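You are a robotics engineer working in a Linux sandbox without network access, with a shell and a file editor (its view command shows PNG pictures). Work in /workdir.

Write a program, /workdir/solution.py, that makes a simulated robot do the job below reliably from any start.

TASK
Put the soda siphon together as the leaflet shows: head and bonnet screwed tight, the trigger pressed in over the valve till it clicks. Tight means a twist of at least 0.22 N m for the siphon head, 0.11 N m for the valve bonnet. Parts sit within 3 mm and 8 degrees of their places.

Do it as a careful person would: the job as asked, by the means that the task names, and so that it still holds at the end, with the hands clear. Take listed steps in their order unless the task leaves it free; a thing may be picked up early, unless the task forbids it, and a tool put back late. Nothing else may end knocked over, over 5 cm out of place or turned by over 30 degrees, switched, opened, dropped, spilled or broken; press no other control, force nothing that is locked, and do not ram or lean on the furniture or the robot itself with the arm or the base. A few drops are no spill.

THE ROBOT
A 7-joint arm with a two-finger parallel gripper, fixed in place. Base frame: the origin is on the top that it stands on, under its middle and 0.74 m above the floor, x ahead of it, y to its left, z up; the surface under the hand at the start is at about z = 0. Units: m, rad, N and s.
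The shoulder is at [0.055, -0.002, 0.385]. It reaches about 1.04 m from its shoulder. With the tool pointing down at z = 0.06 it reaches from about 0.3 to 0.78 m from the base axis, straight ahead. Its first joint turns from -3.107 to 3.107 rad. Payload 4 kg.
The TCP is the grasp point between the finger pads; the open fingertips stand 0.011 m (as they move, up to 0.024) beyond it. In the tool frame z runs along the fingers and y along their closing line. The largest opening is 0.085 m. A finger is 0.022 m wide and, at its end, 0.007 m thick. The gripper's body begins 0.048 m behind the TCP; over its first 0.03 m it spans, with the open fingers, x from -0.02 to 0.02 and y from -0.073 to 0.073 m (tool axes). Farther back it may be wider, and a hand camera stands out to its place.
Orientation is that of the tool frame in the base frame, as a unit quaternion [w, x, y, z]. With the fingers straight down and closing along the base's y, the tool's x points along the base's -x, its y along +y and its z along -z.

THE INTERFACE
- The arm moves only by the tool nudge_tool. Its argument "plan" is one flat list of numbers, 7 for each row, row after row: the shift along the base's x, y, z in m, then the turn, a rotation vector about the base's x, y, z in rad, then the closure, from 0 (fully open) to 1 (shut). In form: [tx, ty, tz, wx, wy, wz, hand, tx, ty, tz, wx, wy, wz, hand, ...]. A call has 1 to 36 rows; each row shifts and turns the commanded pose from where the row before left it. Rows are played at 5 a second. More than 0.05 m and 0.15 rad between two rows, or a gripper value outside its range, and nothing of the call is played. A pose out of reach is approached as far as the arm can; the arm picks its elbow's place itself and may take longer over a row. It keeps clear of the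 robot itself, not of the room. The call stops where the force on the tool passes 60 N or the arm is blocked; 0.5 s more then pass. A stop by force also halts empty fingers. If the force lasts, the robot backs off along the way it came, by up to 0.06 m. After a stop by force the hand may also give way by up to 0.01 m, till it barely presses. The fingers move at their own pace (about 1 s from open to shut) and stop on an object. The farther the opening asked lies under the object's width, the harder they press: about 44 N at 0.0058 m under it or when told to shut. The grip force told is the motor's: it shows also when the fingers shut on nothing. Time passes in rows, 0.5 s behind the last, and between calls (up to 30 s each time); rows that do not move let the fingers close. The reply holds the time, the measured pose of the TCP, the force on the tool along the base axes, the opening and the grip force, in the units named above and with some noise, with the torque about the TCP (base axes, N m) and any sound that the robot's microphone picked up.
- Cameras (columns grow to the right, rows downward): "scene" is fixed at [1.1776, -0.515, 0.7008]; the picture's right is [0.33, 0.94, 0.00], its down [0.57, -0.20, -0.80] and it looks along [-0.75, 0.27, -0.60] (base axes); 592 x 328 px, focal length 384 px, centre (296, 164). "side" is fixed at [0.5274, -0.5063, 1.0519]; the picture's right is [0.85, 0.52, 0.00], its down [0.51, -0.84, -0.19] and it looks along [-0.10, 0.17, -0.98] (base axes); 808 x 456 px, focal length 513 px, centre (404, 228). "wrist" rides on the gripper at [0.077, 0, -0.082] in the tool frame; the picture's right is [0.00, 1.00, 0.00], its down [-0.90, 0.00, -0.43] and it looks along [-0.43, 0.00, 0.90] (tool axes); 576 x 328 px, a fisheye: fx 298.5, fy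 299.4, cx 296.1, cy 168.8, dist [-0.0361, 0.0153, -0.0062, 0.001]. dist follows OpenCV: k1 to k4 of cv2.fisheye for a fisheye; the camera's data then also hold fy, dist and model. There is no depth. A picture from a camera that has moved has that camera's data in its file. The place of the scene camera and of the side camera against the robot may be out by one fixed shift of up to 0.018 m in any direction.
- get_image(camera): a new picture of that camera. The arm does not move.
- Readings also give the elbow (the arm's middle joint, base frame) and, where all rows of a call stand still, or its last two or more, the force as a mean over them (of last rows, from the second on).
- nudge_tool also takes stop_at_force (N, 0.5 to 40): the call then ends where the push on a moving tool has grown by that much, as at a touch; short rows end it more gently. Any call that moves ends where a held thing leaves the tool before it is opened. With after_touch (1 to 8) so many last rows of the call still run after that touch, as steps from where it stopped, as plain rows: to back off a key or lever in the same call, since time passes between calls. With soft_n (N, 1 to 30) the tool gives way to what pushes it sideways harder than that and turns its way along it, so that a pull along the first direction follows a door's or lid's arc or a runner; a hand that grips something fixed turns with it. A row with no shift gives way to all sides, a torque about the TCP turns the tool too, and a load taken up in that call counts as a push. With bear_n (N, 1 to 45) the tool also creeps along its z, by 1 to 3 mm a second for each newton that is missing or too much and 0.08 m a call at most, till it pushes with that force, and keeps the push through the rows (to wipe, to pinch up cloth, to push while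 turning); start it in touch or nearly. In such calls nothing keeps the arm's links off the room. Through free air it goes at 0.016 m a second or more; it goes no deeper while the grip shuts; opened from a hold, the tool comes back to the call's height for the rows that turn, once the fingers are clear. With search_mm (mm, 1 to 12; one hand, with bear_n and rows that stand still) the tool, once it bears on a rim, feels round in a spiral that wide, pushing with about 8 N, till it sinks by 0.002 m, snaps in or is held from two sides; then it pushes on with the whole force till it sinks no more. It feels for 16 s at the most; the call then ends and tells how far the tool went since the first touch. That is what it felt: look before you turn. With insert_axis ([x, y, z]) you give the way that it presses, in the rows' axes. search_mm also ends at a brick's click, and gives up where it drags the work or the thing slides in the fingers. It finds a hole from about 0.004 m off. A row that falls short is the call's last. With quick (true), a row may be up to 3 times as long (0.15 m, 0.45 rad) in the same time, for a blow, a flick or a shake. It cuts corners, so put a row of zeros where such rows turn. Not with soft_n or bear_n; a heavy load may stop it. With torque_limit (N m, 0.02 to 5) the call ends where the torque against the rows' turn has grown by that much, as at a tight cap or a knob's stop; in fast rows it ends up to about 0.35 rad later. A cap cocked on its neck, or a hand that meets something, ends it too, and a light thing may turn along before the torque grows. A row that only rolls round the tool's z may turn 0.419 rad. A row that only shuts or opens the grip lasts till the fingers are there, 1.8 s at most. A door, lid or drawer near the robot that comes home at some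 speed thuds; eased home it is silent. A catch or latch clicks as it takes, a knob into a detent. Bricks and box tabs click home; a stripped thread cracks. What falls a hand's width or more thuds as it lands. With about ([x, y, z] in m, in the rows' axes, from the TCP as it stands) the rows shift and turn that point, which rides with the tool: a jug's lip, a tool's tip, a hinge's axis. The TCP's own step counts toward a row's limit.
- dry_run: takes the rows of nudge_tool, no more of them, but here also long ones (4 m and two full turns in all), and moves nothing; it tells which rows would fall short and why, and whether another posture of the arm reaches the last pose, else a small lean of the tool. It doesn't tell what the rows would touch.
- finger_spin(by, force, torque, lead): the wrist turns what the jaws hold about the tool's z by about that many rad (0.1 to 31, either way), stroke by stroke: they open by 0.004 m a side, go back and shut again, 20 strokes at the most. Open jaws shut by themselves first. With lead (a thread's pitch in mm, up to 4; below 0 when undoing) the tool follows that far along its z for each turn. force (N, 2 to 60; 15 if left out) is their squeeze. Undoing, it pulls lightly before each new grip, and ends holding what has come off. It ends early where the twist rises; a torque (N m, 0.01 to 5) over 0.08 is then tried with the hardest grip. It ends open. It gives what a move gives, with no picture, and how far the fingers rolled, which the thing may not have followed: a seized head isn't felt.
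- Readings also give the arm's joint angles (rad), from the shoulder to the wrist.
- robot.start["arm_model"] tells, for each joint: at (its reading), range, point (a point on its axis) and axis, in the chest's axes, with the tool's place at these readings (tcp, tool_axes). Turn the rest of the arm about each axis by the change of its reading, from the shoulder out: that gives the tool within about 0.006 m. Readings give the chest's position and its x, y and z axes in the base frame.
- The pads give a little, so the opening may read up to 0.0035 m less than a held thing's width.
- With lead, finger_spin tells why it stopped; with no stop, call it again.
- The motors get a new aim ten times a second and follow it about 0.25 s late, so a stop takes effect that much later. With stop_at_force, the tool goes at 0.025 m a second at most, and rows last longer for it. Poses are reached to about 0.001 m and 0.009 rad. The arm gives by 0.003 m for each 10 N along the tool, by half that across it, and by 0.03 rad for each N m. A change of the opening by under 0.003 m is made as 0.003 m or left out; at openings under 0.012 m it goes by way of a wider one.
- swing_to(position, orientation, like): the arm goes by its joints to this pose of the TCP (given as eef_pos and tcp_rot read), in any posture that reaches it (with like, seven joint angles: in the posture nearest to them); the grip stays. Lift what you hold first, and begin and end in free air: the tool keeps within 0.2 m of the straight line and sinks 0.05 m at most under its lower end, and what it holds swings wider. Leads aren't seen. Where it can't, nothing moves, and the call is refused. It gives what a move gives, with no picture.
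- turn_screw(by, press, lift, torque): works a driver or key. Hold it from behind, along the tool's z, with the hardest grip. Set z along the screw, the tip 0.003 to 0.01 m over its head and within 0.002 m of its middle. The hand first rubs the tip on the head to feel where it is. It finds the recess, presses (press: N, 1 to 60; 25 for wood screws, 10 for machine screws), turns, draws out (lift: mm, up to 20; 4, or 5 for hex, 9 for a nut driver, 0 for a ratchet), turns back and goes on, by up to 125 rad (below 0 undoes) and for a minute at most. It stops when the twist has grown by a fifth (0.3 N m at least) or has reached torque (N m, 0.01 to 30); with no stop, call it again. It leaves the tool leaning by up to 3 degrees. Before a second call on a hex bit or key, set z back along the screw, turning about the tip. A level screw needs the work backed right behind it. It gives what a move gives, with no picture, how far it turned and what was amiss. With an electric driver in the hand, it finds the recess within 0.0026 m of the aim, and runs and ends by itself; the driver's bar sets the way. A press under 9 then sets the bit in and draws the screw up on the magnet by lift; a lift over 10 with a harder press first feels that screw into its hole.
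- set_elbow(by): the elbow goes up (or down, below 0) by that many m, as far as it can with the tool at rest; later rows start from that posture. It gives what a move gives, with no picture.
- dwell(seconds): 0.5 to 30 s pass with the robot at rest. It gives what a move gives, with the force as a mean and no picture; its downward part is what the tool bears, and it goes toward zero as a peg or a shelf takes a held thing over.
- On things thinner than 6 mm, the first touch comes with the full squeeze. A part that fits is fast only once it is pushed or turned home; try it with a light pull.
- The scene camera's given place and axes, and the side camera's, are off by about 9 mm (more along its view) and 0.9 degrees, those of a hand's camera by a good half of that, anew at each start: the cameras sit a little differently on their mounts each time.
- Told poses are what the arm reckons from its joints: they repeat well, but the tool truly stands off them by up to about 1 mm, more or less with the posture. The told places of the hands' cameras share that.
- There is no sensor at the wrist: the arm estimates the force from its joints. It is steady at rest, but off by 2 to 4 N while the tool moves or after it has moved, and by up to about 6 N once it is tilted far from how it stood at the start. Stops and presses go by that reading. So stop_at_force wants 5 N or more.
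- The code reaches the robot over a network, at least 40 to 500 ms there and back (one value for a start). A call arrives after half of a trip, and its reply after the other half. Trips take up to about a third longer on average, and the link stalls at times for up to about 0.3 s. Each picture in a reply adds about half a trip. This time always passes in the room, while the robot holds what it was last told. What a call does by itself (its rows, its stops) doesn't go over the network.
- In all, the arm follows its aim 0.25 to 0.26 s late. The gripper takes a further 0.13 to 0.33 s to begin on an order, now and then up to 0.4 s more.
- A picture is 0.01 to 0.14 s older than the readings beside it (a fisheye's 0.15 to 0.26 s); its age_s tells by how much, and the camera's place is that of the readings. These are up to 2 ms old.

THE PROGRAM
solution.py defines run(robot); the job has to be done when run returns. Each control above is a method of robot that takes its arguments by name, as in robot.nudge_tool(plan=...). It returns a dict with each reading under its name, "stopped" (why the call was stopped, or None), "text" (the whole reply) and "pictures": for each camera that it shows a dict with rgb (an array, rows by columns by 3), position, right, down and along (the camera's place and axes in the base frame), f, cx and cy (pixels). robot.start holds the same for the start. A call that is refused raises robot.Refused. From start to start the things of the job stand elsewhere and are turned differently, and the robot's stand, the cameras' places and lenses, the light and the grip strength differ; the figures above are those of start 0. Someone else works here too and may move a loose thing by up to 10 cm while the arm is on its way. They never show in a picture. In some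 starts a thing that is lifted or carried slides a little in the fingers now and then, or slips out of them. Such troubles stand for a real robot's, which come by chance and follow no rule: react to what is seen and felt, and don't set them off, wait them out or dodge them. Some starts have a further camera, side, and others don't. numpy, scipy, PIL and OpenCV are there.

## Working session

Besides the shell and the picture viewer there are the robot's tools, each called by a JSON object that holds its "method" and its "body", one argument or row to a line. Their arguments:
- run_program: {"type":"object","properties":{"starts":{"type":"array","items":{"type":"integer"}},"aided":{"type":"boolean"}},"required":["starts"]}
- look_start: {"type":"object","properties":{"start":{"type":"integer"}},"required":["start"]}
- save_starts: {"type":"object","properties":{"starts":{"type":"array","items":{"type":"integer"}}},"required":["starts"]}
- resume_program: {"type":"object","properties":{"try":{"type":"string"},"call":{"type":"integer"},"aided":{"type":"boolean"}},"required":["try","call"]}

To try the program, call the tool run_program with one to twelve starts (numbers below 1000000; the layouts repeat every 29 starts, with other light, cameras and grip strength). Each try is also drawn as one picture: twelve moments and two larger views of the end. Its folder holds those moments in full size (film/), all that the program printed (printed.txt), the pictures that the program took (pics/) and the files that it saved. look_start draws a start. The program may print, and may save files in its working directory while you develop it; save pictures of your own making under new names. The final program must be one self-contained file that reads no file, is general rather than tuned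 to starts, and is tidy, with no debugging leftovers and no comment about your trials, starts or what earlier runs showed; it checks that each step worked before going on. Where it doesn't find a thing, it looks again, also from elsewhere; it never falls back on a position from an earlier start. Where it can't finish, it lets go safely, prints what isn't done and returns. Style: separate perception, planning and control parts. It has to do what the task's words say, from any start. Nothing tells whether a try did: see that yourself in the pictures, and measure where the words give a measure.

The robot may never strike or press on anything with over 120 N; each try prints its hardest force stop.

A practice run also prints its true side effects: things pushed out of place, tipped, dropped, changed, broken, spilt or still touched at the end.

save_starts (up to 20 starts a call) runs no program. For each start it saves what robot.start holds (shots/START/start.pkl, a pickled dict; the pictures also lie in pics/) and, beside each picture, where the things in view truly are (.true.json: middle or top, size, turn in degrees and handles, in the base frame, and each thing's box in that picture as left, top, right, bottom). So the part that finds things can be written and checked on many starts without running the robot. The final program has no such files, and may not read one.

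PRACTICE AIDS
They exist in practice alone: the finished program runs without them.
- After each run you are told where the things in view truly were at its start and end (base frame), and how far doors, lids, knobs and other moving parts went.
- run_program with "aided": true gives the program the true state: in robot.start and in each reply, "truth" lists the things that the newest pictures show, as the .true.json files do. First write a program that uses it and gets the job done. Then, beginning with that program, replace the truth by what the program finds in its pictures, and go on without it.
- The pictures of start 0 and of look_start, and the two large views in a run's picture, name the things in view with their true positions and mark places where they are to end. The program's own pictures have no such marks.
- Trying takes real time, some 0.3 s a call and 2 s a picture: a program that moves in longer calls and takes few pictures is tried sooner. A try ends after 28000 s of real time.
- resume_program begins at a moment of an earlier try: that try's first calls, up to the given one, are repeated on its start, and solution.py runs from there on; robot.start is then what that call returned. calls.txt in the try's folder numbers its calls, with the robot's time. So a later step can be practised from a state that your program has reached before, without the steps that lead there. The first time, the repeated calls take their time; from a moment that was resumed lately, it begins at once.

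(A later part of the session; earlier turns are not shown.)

```bash
cd /workdir && cat src/a_geometry.py src/b_models.py
```

```text
"""Puts the soda siphon together: tube, seal, head, stem, spring, bonnet, trigger.

The file has five parts: geometry, the models of the things, perception, planning and control.
Poses are 4 x 4 matrices in the base frame; lengths are in m, but models are drawn in mm.
"""
import itertools
from collections import Counter
from contextlib import contextmanager, suppress
from dataclasses import dataclass, field, replace
from functools import cache, cached_property, lru_cache
from math import acos, atan2, cos, hypot, pi, radians, sin, sqrt

import cv2
import numpy as np
from scipy.spatial.transform import Rotation

MM = 0.001
X, Y, Z = np.eye(3)


# ----------------------------------------------------------------------------------------------
# Geometry
# ----------------------------------------------------------------------------------------------

def unit(v):
    v = np.asarray(v, float)
    return v / (np.linalg.norm(v, axis=-1, keepdims=True) + 1e-12)


def wrap(angle, period=2 * pi):
    return (angle + period / 2) % period - period / 2


def pose(rotation=None, position=(0, 0, 0)):
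    T = np.eye(4)
    if rotation is not None:
        T[:3, :3] = rotation
    T[:3, 3] = position
    return T


def shift(*offset):
    """The pose that shifts by a vector, or by x, y and z."""
    return pose(position=np.ravel(offset))


def turn(axis, angle):
    """The pose that turns about a unit axis through the origin."""
    (x, y, z), c, s = axis, cos(angle), sin(angle)
    k = 1 - c
    return np.array([[c + x * x * k, x * y * k - z * s, x * z * k + y * s, 0],
                     [x * y * k + z * s, c + y * y * k, y * z * k - x * s, 0],
                     [x * z * k - y * s, y * z * k + x * s, c + z * z * k, 0],
                     [0, 0, 0, 1]])


def turned(T, rotvec, about=None):
    """A pose turned by a rotation vector about a point, by default its own origin."""
    about = T[:3, 3] if about is None else np.asarray(about)
    return shift(about) @ turn(unit(rotvec), np.linalg.norm(rotvec)) @ shift(-about) @ T


def inverse(T):
    return pose(T[:3, :3].T, -T[:3, :3].T @ T[:3, 3])


def apply(T, points):
    return np.asarray(points) @ T[:3, :3].T + T[:3, 3]


def rotvec_between(A, B):
    """The rotation vector that takes pose A's axes to pose B's."""
    return cv2.Rodrigues(B[:3, :3] @ A[:3, :3].T)[0].ravel()


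def rotvec_onto(a, b):
    """The least rotation that takes direction a to direction b."""
    normal = np.cross(a, b)
    angle = atan2(np.linalg.norm(normal), np.dot(a, b))
    return angle * (unit(normal) if np.linalg.norm(normal) > 1e-9 else axes_along(a)[:, 0])


def axes_along(z, x_hint=None):
    """A rotation with this z axis, its x axis as near to the hint as may be."""
    z = unit(z)
    if x_hint is None:
        x_hint = X if abs(z[0]) < 0.9 else -Z
    y = unit(np.cross(z, x_hint))
    return np.column_stack([np.cross(y, z), y, z])


def heading(angle):
    return np.array([cos(angle), sin(angle), 0.0])


def yaw_of(T):
    return atan2(T[1, 0], T[0, 0])


def tilt_of(T):
    return acos(np.clip(T[2, 2], -1, 1))


def pointing_down(yaw):
    """The tool's axes with the fingers straight down and the camera toward this heading."""
    return turn(Z, yaw) @ turn(X, pi)


def distance(a, b):
    return float(np.linalg.norm(np.subtract(a, b)))


def separation(A, B):
    """How far apart two poses are; a turn counts by how far it moves a point 6 cm off."""
    return distance(A[:3, 3], B[:3, 3]) + 0.06 * np.linalg.norm(rotvec_between(A, B))


def circle(count):
    return np.arange(count) * 2 * pi / count


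def segment_distance(points, a, b):
    t = np.clip((points - a) @ (b - a) / ((b - a) @ (b - a) + 1e-12), 0, 1)
    return np.linalg.norm(points - a - t[:, None] * (b - a), axis=1)


class Solid:
    """A convex solid through two or more like polygons, drawn in mm."""

    def __init__(self, rings, colour):
        self.rings, self.colour = np.asarray(rings, float) * MM, colour
        self.vertices = v = self.rings.reshape(-1, 3)
        n, sides = self.rings.shape[1], len(v) - self.rings.shape[1]
        every = np.arange(len(v))
        following = every - every % n + (every + 1) % n
        i, j = every[:sides], following[:sides]
        caps = [np.cross(ring[n // 3] - ring[0], ring[2 * n // 3] - ring[0]) for ring in self.rings[[0, -1]]]
        normals = unit(np.vstack([np.cross(v[j + n] - v[i], v[i + n] - v[j]), *caps]))
        on_face = np.vstack([v[:sides], v[0], v[-1]])
        self.normals = normals * np.sign(np.sum(normals * (on_face - v.mean(0)), axis=1))[:, None]
        self.offsets = np.sum(self.normals * on_face, axis=1)
        # Each edge is its two vertices and its two faces.
        below, above = np.where(every < n, sides, every - n), np.where(every < sides, every, sides + 1)
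        self.edges = np.vstack([np.c_[j, j + n, i, j], np.c_[every, following, below, above]])
        self.sharp = np.sum(self.normals[self.edges[:, 2]] * self.normals[self.edges[:, 3]], axis=1) < 0.7

    @cached_property
    def corners(self):
        """The vertices, and points along the edges, which a fisheye draws bent."""
        starts, ends = self.vertices[self.edges[:, 0]], self.vertices[self.edges[:, 1]]
        long = np.linalg.norm(ends - starts, axis=1) > 25 * MM
        return np.vstack([self.vertices, *np.linspace(starts[long], ends[long], 9)[1:-1]])

    def span(self, origins, directions):
        """Where along each ray it enters and leaves the solid; a miss enters after it leaves."""
        rate = directions @ self.normals.T
        t = (self.offsets - 0.1 * MM - origins @ self.normals.T) / np.where(np.abs(rate) < 1e-12, 1e-12, rate)
        return np.where(rate < 0, t, -np.inf).max(axis=1), np.where(rate >= 0, t, np.inf).min(axis=1)

    def depth(self, points):
        """How far inside the solid each point lies; negative outside."""
        return (self.offsets - points @ self.normals.T).min(axis=1)

    def surface(self, spacing):
        """Points on the surface, about this far apart."""
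        def between(p, q):
            return np.linspace(p, q, int(np.linalg.norm(q - p, axis=-1).max() / spacing) + 2)

        rims = np.concatenate([between(self.rings[:, i - 1], self.rings[:, i]) for i in range(self.rings.shape[1])])
        middles = [np.broadcast_to(ring.mean(0), rims[:, 0].shape) for ring in self.rings[[0, -1]]]
        bands = [middles[0], *rims.swapaxes(0, 1), middles[1]]
        points = np.concatenate([between(p, q).reshape(-1, 3) for p, q in zip(bands, bands[1:])])
        return points[np.unique(np.round(points / (0.8 * spacing)), axis=0, return_index=True)[1]]


def unit_polygon(sides):
    """A polygon that is on average as wide as the unit circle."""
    return np.array([heading(a) for a in circle(sides)]) * (1 + 1.65 / sides ** 2)


def lathe(profile, colour, x=0):
    """A turned solid about an upright axis, from pairs of height and radius."""
    return Solid([radius * unit_polygon(24) + [x, 0, z] for z, radius in profile], colour)


def drum(z0, z1, radius, colour, x=0):
    return lathe([(z0, radius), (z1, radius)], colour, x)


def rod(start, end, radius, colour):
    rim = radius * unit_polygon(12) @ axes_along(np.subtract(end, start)).T
    return Solid([start + rim, end + rim], colour)


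def block(x0, x1, y0, y1, z0, z1, colour):
    return Solid([[(x0, y0, z), (x1, y0, z), (x1, y1, z), (x0, y1, z)] for z in (z0, z1)], colour)


def slab(profile, half_width, colour):
    """A convex profile in x and z, drawn out along y."""
    return Solid([[(x, y, z) for x, z in profile] for y in (-half_width, half_width)], colour)


def round_mouth(z, radius, facing=1, x=0):
    return (radius * unit_polygon(24) + [x, 0, z]) * MM, facing * Z


def square_mouth(z, half, x=0):
    return np.array([(x + u * half, v * half, z) for u, v in ((-1, -1), (1, -1), (1, 1), (-1, 1))]) * MM, Z


class Shape:
    """A thing's model: convex solids, and the outlines of the holes in their faces."""

    def __init__(self, solids, mouths=(), spacing=3 * MM, shine=0.0):
        """The shine tells how far the colours may fall short, as the thing mirrors or shows what is round it."""
        self.solids, self.mouths, self.spacing, self.shine = list(solids), mouths, spacing, shine
        self.vertices = np.vstack([solid.vertices for solid in solids])
        self.middle = (self.vertices.min(0) + self.vertices.max(0)) / 2
        self.half = np.ptp(self.vertices, axis=0) / 2
        self.radius = np.linalg.norm(self.vertices - self.middle, axis=1).max()

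    @cached_property
    def points(self):
        points = np.vstack([solid.surface(self.spacing) for solid in self.solids])
        return points[np.max([solid.depth(points) for solid in self.solids], axis=0) < 0.5 * MM]

    @cached_property
    def samples(self):
        """For each colour, a few evenly spread points a little under the surface."""
        chosen = [self.points[0]]
        gaps = np.full(len(self.points), np.inf)
        for _ in range(60):
            gaps = np.minimum(gaps, np.linalg.norm(self.points - chosen[-1], axis=1))
            chosen.append(self.points[gaps.argmax()])
        samples = {}
        for point in chosen:
            solid = max(self.solids, key=lambda solid: solid.depth(point[None])[0])
            inward = solid.vertices.mean(axis=0) - point
            samples.setdefault(solid.colour, []).append(point + 0.12 * inward + 1 * MM * unit(inward))
        return {colour: np.array(points) for colour, points in samples.items()}

    def resting(self, up):
        """Its pose on a level top, with this direction of its own pointing up and its bulk over the origin."""
        T = turned(np.eye(4), rotvec_onto(unit(up), Z))
        return shift(*-apply(T, self.points.mean(axis=0))[:2], -self.lowest(T)) @ T

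    def reversed(self, T):
        """Its pose after it has been turned end for end on the spot."""
        return T @ shift(2 * self.middle) @ turn(X, pi)

    def hides(self, points, eye):
        """Which points the shape hides from the eye."""
        directions = unit(eye - points)
        hidden = np.zeros(len(points), bool)
        for solid in self.solids:
            near, far = solid.span(points, directions)
            hidden |= (near < far) & (far > 0)
        return hidden

    def depths(self, eye, rays):
        """How far from the eye each ray meets the shape; infinitely far if it misses."""
        spans = [solid.span(eye, rays) for solid in self.solids]
        return np.min([np.where((near < far) & (near > 0), near, np.inf) for near, far in spans], axis=0)

    def seen_edges(self, eye):
        """The ends of the edges that are turned to the eye: sharp ones, mouths and the silhouette."""
        starts, ends = [], []
        for solid in self.solids:
            facing = solid.normals @ eye > solid.offsets
            one, other = facing[solid.edges[:, 2]], facing[solid.edges[:, 3]]
            seen = solid.edges[(one != other) | (solid.sharp & one)]
            starts.append(solid.vertices[seen[:, 0]])
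            ends.append(solid.vertices[seen[:, 1]])
        for rim, normal in self.mouths:
            if (eye - rim[0]) @ normal > 0:
                starts.append(rim)
                ends.append(np.roll(rim, 1, axis=0))
        return np.vstack(starts), np.vstack(ends)

    def outline(self, eye, step):
        """Points on the edges that the eye sees, and the edges' directions there."""
        starts, ends = self.seen_edges(eye)
        spans = ends - starts
        lengths = np.linalg.norm(spans, axis=1)
        marks = np.arange(step / 2, lengths.sum(), step)
        edge = np.searchsorted(np.cumsum(lengths), marks)
        part = 1 - (np.cumsum(lengths)[edge] - marks) / lengths[edge]
        points = starts[edge] + part[:, None] * spans[edge]
        seen = ~self.hides(points, eye)
        return points[seen], unit(spans[edge])[seen]

    def lowest(self, T):
        return apply(T, self.vertices)[:, 2].min()


@dataclass(eq=False)
class Thing:
    """A shape at a pose, which may be off by the slack."""
    shape: Shape
    pose: np.ndarray
    slack: float = 1 * MM

    @property
    def middle(self):
        return apply(self.pose, self.shape.middle)

    def is_near(self, eye, rays):
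        """Whether any of the rays may meet the thing."""
        return np.any(np.linalg.norm(np.cross(rays, self.middle - eye), axis=1) < self.shape.radius)

    def hides(self, points, eye):
        """Which points the thing hides from the eye."""
        if not self.is_near(eye, unit(points - eye)):
            return np.zeros(len(points), bool)
        back = inverse(self.pose)
        return self.shape.hides(apply(back, points), apply(back, eye))

    def depths(self, eye, rays):
        return self.shape.depths(apply(inverse(self.pose), eye), rays @ self.pose[:3, :3])


# ----------------------------------------------------------------------------------------------
# Models of the hand, the parts and the fixtures
# ----------------------------------------------------------------------------------------------

FULL_OPENING = 85 * MM
PAD_WIDTH, PAD_LENGTH = 22 * MM, 37.5 * MM


def fingertip(width):
    """How far the fingertips stand beyond the TCP at this opening."""
    return sqrt(0.0571 ** 2 - (width / 2 - 0.0049) ** 2) - 0.0324


def finger_blocks(narrow, wide):
    """Limits (mm, tool frame) of what the finger on the +y side and its links sweep between two openings."""
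    inner, outer = narrow / 2 / MM, wide / 2 / MM
    far, near = fingertip(narrow) / MM, fingertip(wide) / MM
    knuckle = np.interp(outer, [0, 12, 42.5], [63.5, 67, 71]), np.interp(inner, [0, 42.5], [-55, -79])
    link = np.linspace((outer + 31, far - 46), knuckle, 4)[1:]
    return [(-11, 11, inner, outer + 7, near - 38, far),
            (-8, 8, inner + 7, outer + 12.5, near - 38, far - 7),
            (-14, 14, inner, outer + 20, near - 50, far - 34),
            (-20, 20, min(inner, 8), outer + 31, -78, far - 46),
            *((-9, 9, 25, y, -96, z + 3) for y, z in link)]


def finger_shape(width):
    """The two fingers as the hand camera sees them."""
    limits = finger_blocks(width, width)
    return Shape([block(x0, x1, side * y0, side * y1, z0, z1, "black")
                  for x0, x1, y0, y1, z0, z1 in limits for side in (1, -1)])


HAND_BODY = [(-30, 30, -43, 43, -105, -48), (-40, 40, -40, 40, -155, -90), (-56, 0, -17, 17, -124, -82),
             (35, 102, -30, 30, -125, -72), (0, 83, -48, 48, -168, -120), (-46, 46, -46, 46, -310, -150)]


@lru_cache(maxsize=64)
def hand_boxes(narrow, wide):
    """Middles and half sizes of boxes, in the tool frame, that hold the whole hand."""
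    finger = finger_blocks(narrow, wide)
    mirrored = [(x0, x1, -y1, -y0, z0, z1) for x0, x1, y0, y1, z0, z1 in finger]
    limits = np.reshape(finger + mirrored + HAND_BODY, (-1, 3, 2)) * MM
    return limits.mean(axis=2), np.diff(limits, axis=2)[..., 0] / 2


TUBE = Shape([drum(0, 101, 5, "white"), lathe([(101, 5), (106, 7.4), (115, 7.4)], "white"),
              drum(115, 118, 13.5, "white"), drum(118, 131.5, 6.35, "white")])
SEAL = Shape([drum(0, 4.6, 13.5, "red")], [round_mouth(4.6, 6.7), round_mouth(0, 6.7, -1)])
HEAD = Shape([lathe([(0, 21), (20.2, 21), (30.9, 15.7)], "steel"), drum(30.9, 47.6, 15.7, "steel"),
              drum(47.6, 58, 10, "steel"), rod([10, 0, 37.3], [44.8, 0, 37.3], 3.4, "steel"),
              rod([44.8, 0, 37.3], [58.8, 0, 20.1], 3.4, "steel"), block(-39.2, -12, -7, 7, 31, 35, "steel"),
              block(-39.2, -24.4, -7.4, 7.4, 35, 48, "steel")],
             [round_mouth(0, 16.1, -1), round_mouth(58, 6.9), square_mouth(48, 5, -31.8)], shine=0.3)
HEAD_CORE = Shape(HEAD.solids[:3], HEAD.mouths[:2])
STEM = Shape([drum(0, 6.6, 6.2, "black"), drum(6.6, 45.5, 3.2, "brass")], spacing=2 * MM)
SPRING = Shape([drum(0, 23.4, 5.8, "steel")], spacing=2 * MM, shine=0.15)
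BONNET = Shape([drum(0, 21.8, 16.1, "brass")], [round_mouth(21.8, 3.7), round_mouth(0, 12.4, -1)], spacing=1.5 * MM)
TRIGGER = Shape([block(-3.8, 3.8, -3.6, 3.6, 0, 46.1, "black"), block(-8.8, 38.4, -6.5, 6.5, 46.1, 54.4, "black"),
                 slab([(-8.9, 54.7), (-4.8, 48.1), (-43.1, 24.7), (-47.2, 31.3)], 6.5, "black")], spacing=2 * MM)

BOTTLE = Shape([lathe([(8, 42.3), (100.3, 42.3), (119.3, 36.7), (129.8, 27), (136.4, 15.5)], "blue"),
                drum(136.4, 155, 15, "steel")], [round_mouth(155, 8)], spacing=5 * MM)
HOLDER = Shape([block(-58.5, 58.5, -58.5, 58.5, 0, 14, "brown")], [square_mouth(14, 46.2)], spacing=4 * MM)
TUBE_BOARD = Shape([block(-89.7, 89.7, -44.6, 44.6, 0, 12, "wood"), drum(12, 72, 13.8, "wood", x=-60),
                    drum(12, 24, 9.2, "wood"), drum(24, 31, 5.4, "wood"), drum(12, 19.5, 12, "wood", x=60)],
                   [round_mouth(72, 8, x=-60), round_mouth(19.5, 7, x=60)], spacing=4 * MM)
PIN_BOARD = Shape([block(-84.6, 84.6, -44.6, 44.6, 0, 12, "wood"), drum(12, 23, 2.8, "wood", x=-55),
                   block(15.6, 34.4, -9.4, 9.4, 12, 34, "wood")], [square_mouth(34, 5, 25)], spacing=4 * MM)
LEAFLET = Shape([Solid([[(x, -94, 0), (x, 49.5, 268), (x, 92, 0)] for x in (-210.7, 210.7)], "paper")],
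                spacing=12 * MM)
STAND = Shape([block(-140, 126, -126, 260, 0, 102, "black"), drum(100, 420, 60, "white", x=60)], spacing=15 * MM)
HAND_CAMERA = pose(axes_along([-0.43, 0, 0.903], Y), [0.078, 0, -0.0817])


@dataclass(eq=False)
class Hold:
    """A stretch of a part that the fingers may pinch. It runs along the z axis of its frame; sizes in m."""
    width: float            # across the grip
    low: float              # the fingers keep above this
    high: float
    squeeze: float          # the opening asked to hold it
    opening: float          # the opening at which the fingers come
    sides: int = 24         # from how many sides the hand may come
    frame: np.ndarray = field(default_factory=lambda: np.eye(4))
    cost: float = 0
    overhung: bool = False  # whether some of the part juts out over it

    @property
    def loose(self):
        """The opening at which the fingers let go and leave."""
        return 1.15 * self.width + 3 * MM


@dataclass(eq=False)
class Part:
    """A loose part. The heights are those of its origin on the siphon's axis, in m."""
    name: str
    shape: Shape
    entry: float            # where it would first touch if it came down askew
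    highest: float          # from where it can be pressed or screwed home
    release: float          # where the fingers let it go
    seat: float             # where it ends
    rests: list             # its own directions that may point up when it lies on a top
    holds: list
    is_round: bool = True
    reversible: bool = False
    most_lean: float = radians(20)      # from which it can be pressed or screwed home

    @property
    def rise(self):
        """How far over the height of its release it is lined up."""
        return self.entry - self.release + 10 * MM


def mm(*lengths):
    return [length * MM for length in lengths]


HEAD_BODY = Hold(*mm(31.4, 34, 47.6, 0, 42), sides=2, cost=0.3)
PARTS = {part.name: part for part in [
    Part("tube", TUBE, *mm(155, 43, 40, 40), [(0, 1, 0.076)],
         [Hold(*mm(12.7, 119.5, 131.5, 6, 36)), Hold(*mm(10, 70, 95, 5, 24), cost=1.0)]),
    Part("seal", SEAL, *mm(172, 175, 164, 158), [Z, Y], [Hold(*mm(27, -1, 4.6, 24, 45))], reversible=True,
         most_lean=radians(40)),
    Part("head", HEAD, *mm(158, 152.5, 149, 143),
         [(-0.24, 0.957, -0.165), (-0.24, -0.957, -0.165), (0.13, 0.975, -0.185), (0.13, -0.975, -0.185), Z, -Z,
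          (0.865, 0, 0.5)], [Hold(*mm(42, 1, 20, 33, 56), overhung=True), HEAD_BODY], is_round=False),
    Part("stem", STEM, *mm(201, 180, 177, 177), [Z, (0, 1, -0.075)], [Hold(*mm(6.6, 27.5, 45.5, 0, 24))]),
    Part("spring", SPRING, *mm(223, 187, 191, 184), [Z, Y], [Hold(*mm(12.5, 12, 23.4, 10, 30))], reversible=True),
    Part("bonnet", BONNET, *mm(223, 199, 195, 192), [Z, -Z, Y], [Hold(*mm(32, 4, 21.8, 24, 50))]),
    Part("trigger", TRIGGER, *mm(191, 188.5, 179, 179), [Y, -Y, -Z, (0.5, 0, -0.865), (0.535, 0, 0.845)],
         [Hold(*mm(8, 13.2, 44, 0, 16), sides=2, frame=turn(Z, pi / 2)),
          Hold(*mm(8.3, 12, 38, 0, 20), sides=2, frame=shift(0, 0, 50.2 * MM) @ turn(Y, pi / 2) @ turn(Z, pi / 2),
               cost=1.0),
          Hold(*mm(13, -6, 20, 0, 26), sides=2, frame=shift(0, 0, 50.2 * MM) @ turn(Y, pi / 2), cost=0.5)],
         is_round=False)]}
TRIGGER_SOCKET = -32.1 * MM * X

FIXTURES = {"bottle": BOTTLE, "holder": HOLDER, "leaflet": LEAFLET, "tube board": TUBE_BOARD, "pin board": PIN_BOARD}
BOARDS = ("pin board", "tube board")
BOARD_TOP = 12 * MM
BOARD_SEATS = {"tube": shift(-60 * MM, 0, BOARD_TOP), "seal": shift(0, 0, 24 * MM)}
```

```bash
cd /workdir && head -c 1500 runs/039_start46/calls.txt; grep -n "tz" runs/039_start46/trace.txt | grep screw | tail -8 | cut -c1-330
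```

```text
1 2.6 s nudge_tool
2 5.4 s swing_to
3 7.9 s swing_to
4 9.0 s swing_to
5 9.2 s get_image
6 14.7 s swing_to
7 14.9 s get_image
8 19.8 s swing_to
9 20.0 s get_image
10 25.5 s swing_to
11 25.7 s get_image
12 29.1 s swing_to
13 29.2 s get_image
14 34.8 s swing_to
15 35.0 s get_image
16 40.5 s swing_to
17 40.6 s get_image
18 46.2 s swing_to
19 46.4 s get_image
20 48.8 s swing_to
21 49.0 s get_image
22 56.2 s swing_to
23 63.3 s swing_to
24 63.5 s get_image
25 65.8 s swing_to
26 68.1 s swing_to
27 68.2 s get_image
28 74.0 s swing_to
29 74.2 s get_image
30 102.6 s swing_to
31 104.0 s swing_to
32 104.2 s get_image
33 112.2 s swing_to
34 112.3 s get_image
35 116.2 s nudge_tool
36 117.6 s swing_to
37 117.7 s get_image
38 119.0 s nudge_tool
39 121.7 s nudge_tool
40 123.2 s nudge_tool
41 125.9 s nudge_tool
42 128.0 s swing_to
43 130.9 s swing_to
44 131.2 s get_image
45 132.6 s nudge_tool
46 140.3 s nudge_tool
47 141.6 s nudge_tool
48 143.5 s nudge_tool
49 145.2 s swing_to
50 145.4 s get_image
51 152.5 s swing_to
52 152.7 s get_image
53 155.2 s swing_to
54 156.2 s swing_to
55 156.4 s get_image
56 157.6 s swing_to
57 163.5 s swing_to
58 169.4 s swing_to
59 170.4 s swing_to
60 170.6 s get_image
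61 173.8 s nudge_tool
62 174.8 s swing_to
63 178.2 s swing_to
64 179.6 s swing_to
65 179.8 s get_image
66 181.0 s nudge_tool
67 183.7 s nudge_tool
68 185.2 s nudge_tool
69 186.7 s nudge_tool
70 189.2 s swing_to
71 193.2 s swing_to
72 194.6 s swing_to
73 194.8 s get_image
74 196.2 s nudge_tool
75 198.6 58:[198 500s]     screw_head nudge bear_n=6,torque=0.45 [ 500.2 -189.9  202. ] F [-0.5, 2.8, 4.7] tz 0.13 w32.0 []
59:[205 518s]     screw_head nudge bear_n=6,torque=0.45 [ 500.5 -189.5  201. ] F [-0.8, 1.5, 3.8] tz 0.06 w32.0 []
60:[212 533s]     screw_head nudge bear_n=6,torque=0.45 [ 501.3 -191.8  199. ] F [0.8, 0.5, -1.6] tz -0.03 w31.2 ['stopped in row 14: torque']
61:[213 534s]     screw_head nudge torque=0.6 [ 501.  -191.6  199. ] F [-1.0, 1.0, -0.9] tz 0.01 w31.2 ['stopped in row 3: torque']
139:[444 1018s]     screw_bonnet nudge bear_n=6,torque=0.45 [ 500.9 -191.1  224.1] F [-3.3, 2.3, 6.5] tz 0.0 w31.6 []
140:[445 1063s]     screw_bonnet finge by=8,force=15,torque=0.18,lead=1 [ 500.  -190.7  223. ] F [-1.2, 0.8, -1.6] tz -0.04 w47.6 ['fingers rolled: 7.994']
141:[446 1107s]     screw_bonnet finge by=8,force=15,torque=0.18,lead=1 [ 500.1 -191.2  222.4] F [1.5, 2.4, -1.7] tz 0.02 w47.2 ['fingers rolled: 7.348', 'stopped: the twist at the wrist rose to the torque asked for']
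142:[447 1120s]     screw_bonnet finge by=8,force=15,torque=0.18,lead=1 [ 500.  -191.2  222.1] F [-0.8, 1.0, -1.4] tz 0.06 w47.2 ['fingers rolled: 0.035', 'stopped: the twist at the wrist rose to the torque asked for']
```

```bash
cd /workdir && grep -l "crack" runs/*/trace.txt; cat src/c1_vision.py
```

```text
# ----------------------------------------------------------------------------------------------
# Perception
# ----------------------------------------------------------------------------------------------

# Each colour's middle and spread against the table's: red over green, blue over green, lightness (logs).
COLOURS = {"table": ((0, 0, -0.08), (0.013, 0.05, 0.22)),
           "wood": ((0.15, 0.04, -0.33), (0.03, 0.06, 0.25)),
           "brass": ((0.01, -0.5, -0.45), (0.06, 0.15, 0.4)),
           "steel": ((0.02, 0.33, -0.35), (0.025, 0.1, 0.35)),
           "black": ((0.03, 0.32, -1.15), (0.035, 0.13, 0.3)),
           "white": ((0.025, 0.32, -0.05), (0.025, 0.08, 0.25)),
           "paper": ((0.02, 0.37, 0.05), (0.02, 0.06, 0.25)),
           "red": ((0.7, 0.22, -0.85), (0.12, 0.08, 0.25)),
           "blue": ((-0.34, 0.6, -0.67), (0.13, 0.13, 0.35)),
           "brown": ((0.25, 0.26, -1.1), (0.08, 0.12, 0.4))}


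class View:
    """A picture and its camera. A hand camera's view also knows where the fingers were."""

    def __init__(self, picture, mount=None, fingers=None):
        self.rgb = picture["rgb"]
        self.focal = np.array([picture["f"], picture.get("fy", picture["f"])])
        self.centre = np.array([picture["cx"], picture["cy"]])
        self.bend = picture.get("dist")
        u, _, vt = np.linalg.svd(np.column_stack([picture["right"], picture["down"], picture["along"]]))
        self.told = pose(u @ vt, picture["position"])
        self.fingers, self._evidence = fingers, {}
        self.set_mount(np.eye(4) if mount is None else mount)

    def set_mount(self, mount):
        """The mount is how the camera truly sits, seen from where it is told to be."""
        self.pose = self.told @ mount
        self.eye = self.pose[:3, 3]

    def _stretch(self, angle):
        return np.polyval([*self.bend[::-1], 1], angle ** 2)

    def project(self, points):
        local = (np.asarray(points) - self.eye) @ self.pose[:3, :3]
        if self.bend is None:
            return local[..., :2] / np.maximum(local[..., 2:], 1e-6) * self.focal + self.centre
        off_axis = np.hypot(local[..., 0], local[..., 1]) + 1e-12
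        angle = np.minimum(np.arctan2(off_axis, local[..., 2]), 1.5)
        return local[..., :2] * (angle * self._stretch(angle) / off_axis)[..., None] * self.focal + self.centre

    def rays(self, pixels):
        flat = (np.asarray(pixels, float) - self.centre) / self.focal
        radius = np.linalg.norm(flat, axis=-1, keepdims=True) + 1e-12
        angle = np.arctan(radius) if self.bend is None else radius
        for _ in range(0 if self.bend is None else 5):
            angle = radius / self._stretch(angle)
        return np.concatenate([flat * np.sin(angle) / radius, np.cos(angle)], axis=-1) @ self.pose[:3, :3].T

    def on_plane(self, pixels, height):
        rays = self.rays(pixels)
        return self.eye + rays * (height - self.eye[2]) / np.minimum(rays[..., 2:], -1e-3)

    def pixel_size(self, point):
        return np.linalg.norm(point - self.eye) / self.focal[0]

    def sample(self, image, pixels, interpolation=cv2.INTER_LINEAR):
        """An image's values at a 2-D array of pixel places; zero outside."""
        places = np.clip(pixels, -50, 2000).astype(np.float32)
        return cv2.remap(image, places[..., 0], places[..., 1], interpolation)

    def silhouette(self, solids, T, mask=None):
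        mask = np.zeros(self.rgb.shape[:2], np.uint8) if mask is None else mask
        for solid in solids:
            corners = np.round(8 * np.clip(self.project(apply(T, solid.corners)), -2000, 2000)).astype(np.int32)
            cv2.fillConvexPoly(mask, cv2.convexHull(corners), 1, shift=3)
        return mask

    @cached_property
    def in_frame(self):
        """Where the picture shows anything: off its border and inside a fisheye's circle."""
        rows, columns = np.indices(self.rgb.shape[:2])
        inside = np.zeros(rows.shape, bool)
        inside[4:-4, 4:-4] = True
        return inside & ((self.bend is None) | (np.hypot(columns - self.centre[0], rows - self.centre[1]) < 300))

    @cached_property
    def unblocked(self):
        """Where the picture shows the room and not the fingers."""
        if self.fingers is None:
            return self.in_frame.astype(np.uint8)
        fingers = cv2.dilate(self.silhouette(self.fingers.shape.solids, self.fingers.pose), np.ones((3, 3), np.uint8))
        return (self.in_frame & (fingers == 0)).astype(np.uint8)

    @cached_property
    def smooth(self):
        return cv2.GaussianBlur(np.sqrt(self.rgb.astype(np.float32) / 255), (0, 0), 0.6)

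    def shows(self, points):
        return self.sample(self.unblocked, self.project(points)[None], cv2.INTER_NEAREST)[0] > 0

    @cached_property
    def hues(self):
        """The picture's colours against the table's, which is its commonest yellow."""
        logs = np.log(cv2.GaussianBlur(self.rgb.astype(np.float32), (0, 0), 0.8) + 10)
        blue = logs[..., 2] - logs[..., 1]
        hues = np.dstack([logs[..., 0] - logs[..., 1] + 0.3 * blue, blue, logs[..., 1]])
        yellow = hues[(np.abs(hues[..., 0]) < 0.17) & (blue < -0.2) & (blue > -0.75) & (hues[..., 2] > 4.3)]
        table = np.array([-0.02, -0.45, 5.2], np.float32)
        if len(yellow) > 500:
            counts, bins = np.histogram(yellow[:, 0], 34)
            table = np.median(yellow[np.abs(yellow[:, 0] - bins[counts.argmax()]) < 0.03], axis=0)
        hues -= table
        hues[..., 0] -= 0.3 * np.minimum(hues[..., 1] + 0.6, 0)
        hues[..., 1] = np.maximum(hues[..., 1], -0.6)
        return hues

    def likelihood(self, colour):
        middle, spread = np.float32(COLOURS[colour])
        return -2.5 * np.log1p(np.square((self.hues - middle) / spread) / 4).sum(axis=2) - np.log(spread).sum()

    def evidence(self, colour):
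        """For each pixel, from -1 to 1: whether it has this colour rather than a top's or some other."""
        if colour not in self._evidence:
            rivals = [self.likelihood(other) for other in ("table", "wood") if other != colour]
            evidence = np.tanh((self.likelihood(colour) - np.maximum(np.max(rivals, axis=0), 0.5)) / 2)
            if colour in ("brass", "steel", "white", "paper"):
                glare = (self.rgb[..., :2].min(axis=2) > 245) & (rivals[0] < 3)
                evidence[glare] = np.maximum(evidence[glare], 0.3)
            self._evidence[colour] = evidence
        return self._evidence[colour]


class Edges:
    """A model's edges in a view, matched to the nearest edges of the picture."""

    def __init__(self, view, thing, reach, screens=()):
        """The reach is in pixels. Screens are other things that may stand in front."""
        T = thing.pose
        step = max(1 * MM, 2.5 * view.pixel_size(thing.middle))
        points, along = thing.shape.outline(apply(inverse(T), view.eye), step)
        points, along = apply(T, points), along @ T[:3, :3].T
        if len(points):
            seen = view.shows(points)
            for screen in screens:
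                seen &= ~screen.hides(points, view.eye)
            points, along = points[seen], along[seen]
        self.points = points
        self.offsets, self.weights, self.gradients = np.zeros(0), np.zeros(0), np.zeros((0, 3))
        if len(points):
            self._match(view, along, reach)

    def _match(self, view, along, reach):
        pixels = view.project(self.points)
        across = unit(view.project(self.points + 0.1 * MM * along) - pixels)[:, ::-1] * [1, -1]
        tries = np.arange(-3 * reach - 1, 3 * reach + 1.01, 0.5)
        one, other = (view.sample(view.smooth, pixels[:, None] + (tries[:, None] + side) * across[:, None],
                                  cv2.INTER_CUBIC) for side in (0.7, -0.7))
        contrast = np.linalg.norm(one - other, axis=2)
        peak = np.zeros(contrast.shape, bool)
        peak[:, 1:-1] = (contrast[:, 1:-1] >= contrast[:, :-2]) & (contrast[:, 1:-1] > contrast[:, 2:])
        merit = peak * contrast ** 2 / (contrast ** 2 + 0.05 ** 2) * np.exp(-0.5 * (tries / reach) ** 2)
        row, best = np.arange(len(pixels)), merit.argmax(axis=1).clip(1, len(tries) - 2)
        before, at, after = (contrast[row, best + k] for k in (-1, 0, 1))
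        between = np.clip((before - after) / np.minimum(before - 2 * at + after, -1e-6), -1, 1)
        self.offsets, self.weights = tries[best] + 0.25 * between, merit[row, best]
        # How far, in pixels, an edge moves across itself for each metre that its point moves.
        self.gradients = np.stack([np.sum((view.project(self.points + 1e-5 * axis) - pixels) * across, axis=1)
                                   for axis in (X, Y, Z)], axis=1) / 1e-5

    def jacobian(self, about):
        """How the edges move with a shift of the model and a turn about a point."""
        return np.hstack([self.gradients, np.cross(self.points - about, self.gradients)])


def nudged(T, step, about):
    return shift(step[:3]) @ turned(T, step[3:], about)


def fit(thing, views, spread, reaches, screens=(), frame=None):
    """The thing, moved so that its edges meet those in the views.

    The spread tells how far its pose may be off: three shifts and three turns, in the frame
    if one is given, else along the base's axes and about the thing's middle.
    """
    frame = shift(thing.middle) if frame is None else frame
    basis, about = np.kron(np.eye(2), frame[:3, :3]) * spread, frame[:3, 3]
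    moved, so_far = thing, np.zeros(6)
    for reach in reaches:
        found = [Edges(view, moved, reach, screens) for view in views]
        J = np.vstack([edges.jacobian(about + basis[:3] @ so_far) for edges in found]) @ basis
        offsets = np.concatenate([edges.offsets for edges in found])
        weights = np.concatenate([edges.weights / max(1, edges.weights.sum() / 40) for edges in found]) / reach ** 2
        so_far += np.linalg.solve(J.T @ (J * weights[:, None]) + np.eye(6), J.T @ (weights * offsets) - so_far)
        moved = Thing(thing.shape, nudged(thing.pose, basis @ so_far, about), thing.slack)
    return moved


def edge_match(thing, views, screens=()):
    """From 0 to 1: how well the views bear out the thing's edges."""
    weights = np.concatenate([Edges(view, thing, 1, screens).weights for view in views])
    return weights.sum() / (len(weights) + 3)


def outline_contrast(shape, T, poses, view):
    """From 0 to 1, for each of some poses near T: how much of the shape's outline runs along edges of a view."""
    points, along = shape.outline(apply(inverse(T), view.eye), max(1 * MM, shape.radius / 20))
    seen = view.shows(apply(T, points))
    if not seen.any():
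        return np.zeros(len(poses))
    pixels, ahead = (view.project(ends[seen] @ np.swapaxes(poses[:, :3, :3], 1, 2) + poses[:, None, :3, 3])
                     for ends in (points, points + 0.1 * MM * along))
    across = unit(ahead - pixels)[..., ::-1] * [1.5, -1.5]
    one, other = (view.sample(view.smooth, pixels + side * across) for side in (1, -1))
    contrast = np.linalg.norm(one - other, axis=2)
    shown = view.sample(view.unblocked, pixels, cv2.INTER_NEAREST)
    edginess = shown * contrast ** 2 / (contrast ** 2 + 0.08 ** 2)
    return edginess.sum(axis=1) / (0.8 * shown.sum(axis=1) + 0.2 * seen.sum() + 3)


def calibrate(things, views, mount, reaches):
    """Finds how the hand camera sits, and moves some things that stand on the table to their true places."""
    spread = np.concatenate([[6 * MM] * 3 + [0.012] * 3] + [[0.01, 0.01, 0, 0, 0, 0.1]] * len(things))
    for reach in reaches:
        normal, pull = np.zeros((len(spread), len(spread))), np.zeros(len(spread))
        for view in views:
            view.set_mount(mount)
            for k, thing in enumerate(things, 1):
                edges = Edges(view, thing, reach, [other for other in things if other is not thing])
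                J = np.zeros((len(edges.points), len(spread)))
                J[:, :6] = -edges.jacobian(view.eye) @ np.kron(np.eye(2), view.pose[:3, :3])
                J[:, 6 * k:6 * k + 6] = edges.jacobian(thing.middle)
                weights = edges.weights / max(1, edges.weights.sum() / 40) / reach ** 2
                normal += J.T @ (J * weights[:, None])
                pull += J.T @ (weights * edges.offsets)
        pull[:6] -= np.r_[mount[:3, 3], rotvec_between(np.eye(4), mount)] / spread[:6] ** 2
        step = spread * np.linalg.solve(normal * np.outer(spread, spread) + np.eye(len(spread)), spread * pull)
        mount = mount @ nudged(np.eye(4), step[:6], np.zeros(3))
        for k, thing in enumerate(things, 1):
            thing.pose = nudged(thing.pose, step[6 * k:6 * k + 6], thing.middle)
    for view in views:
        view.set_mount(mount)
    return mount
```

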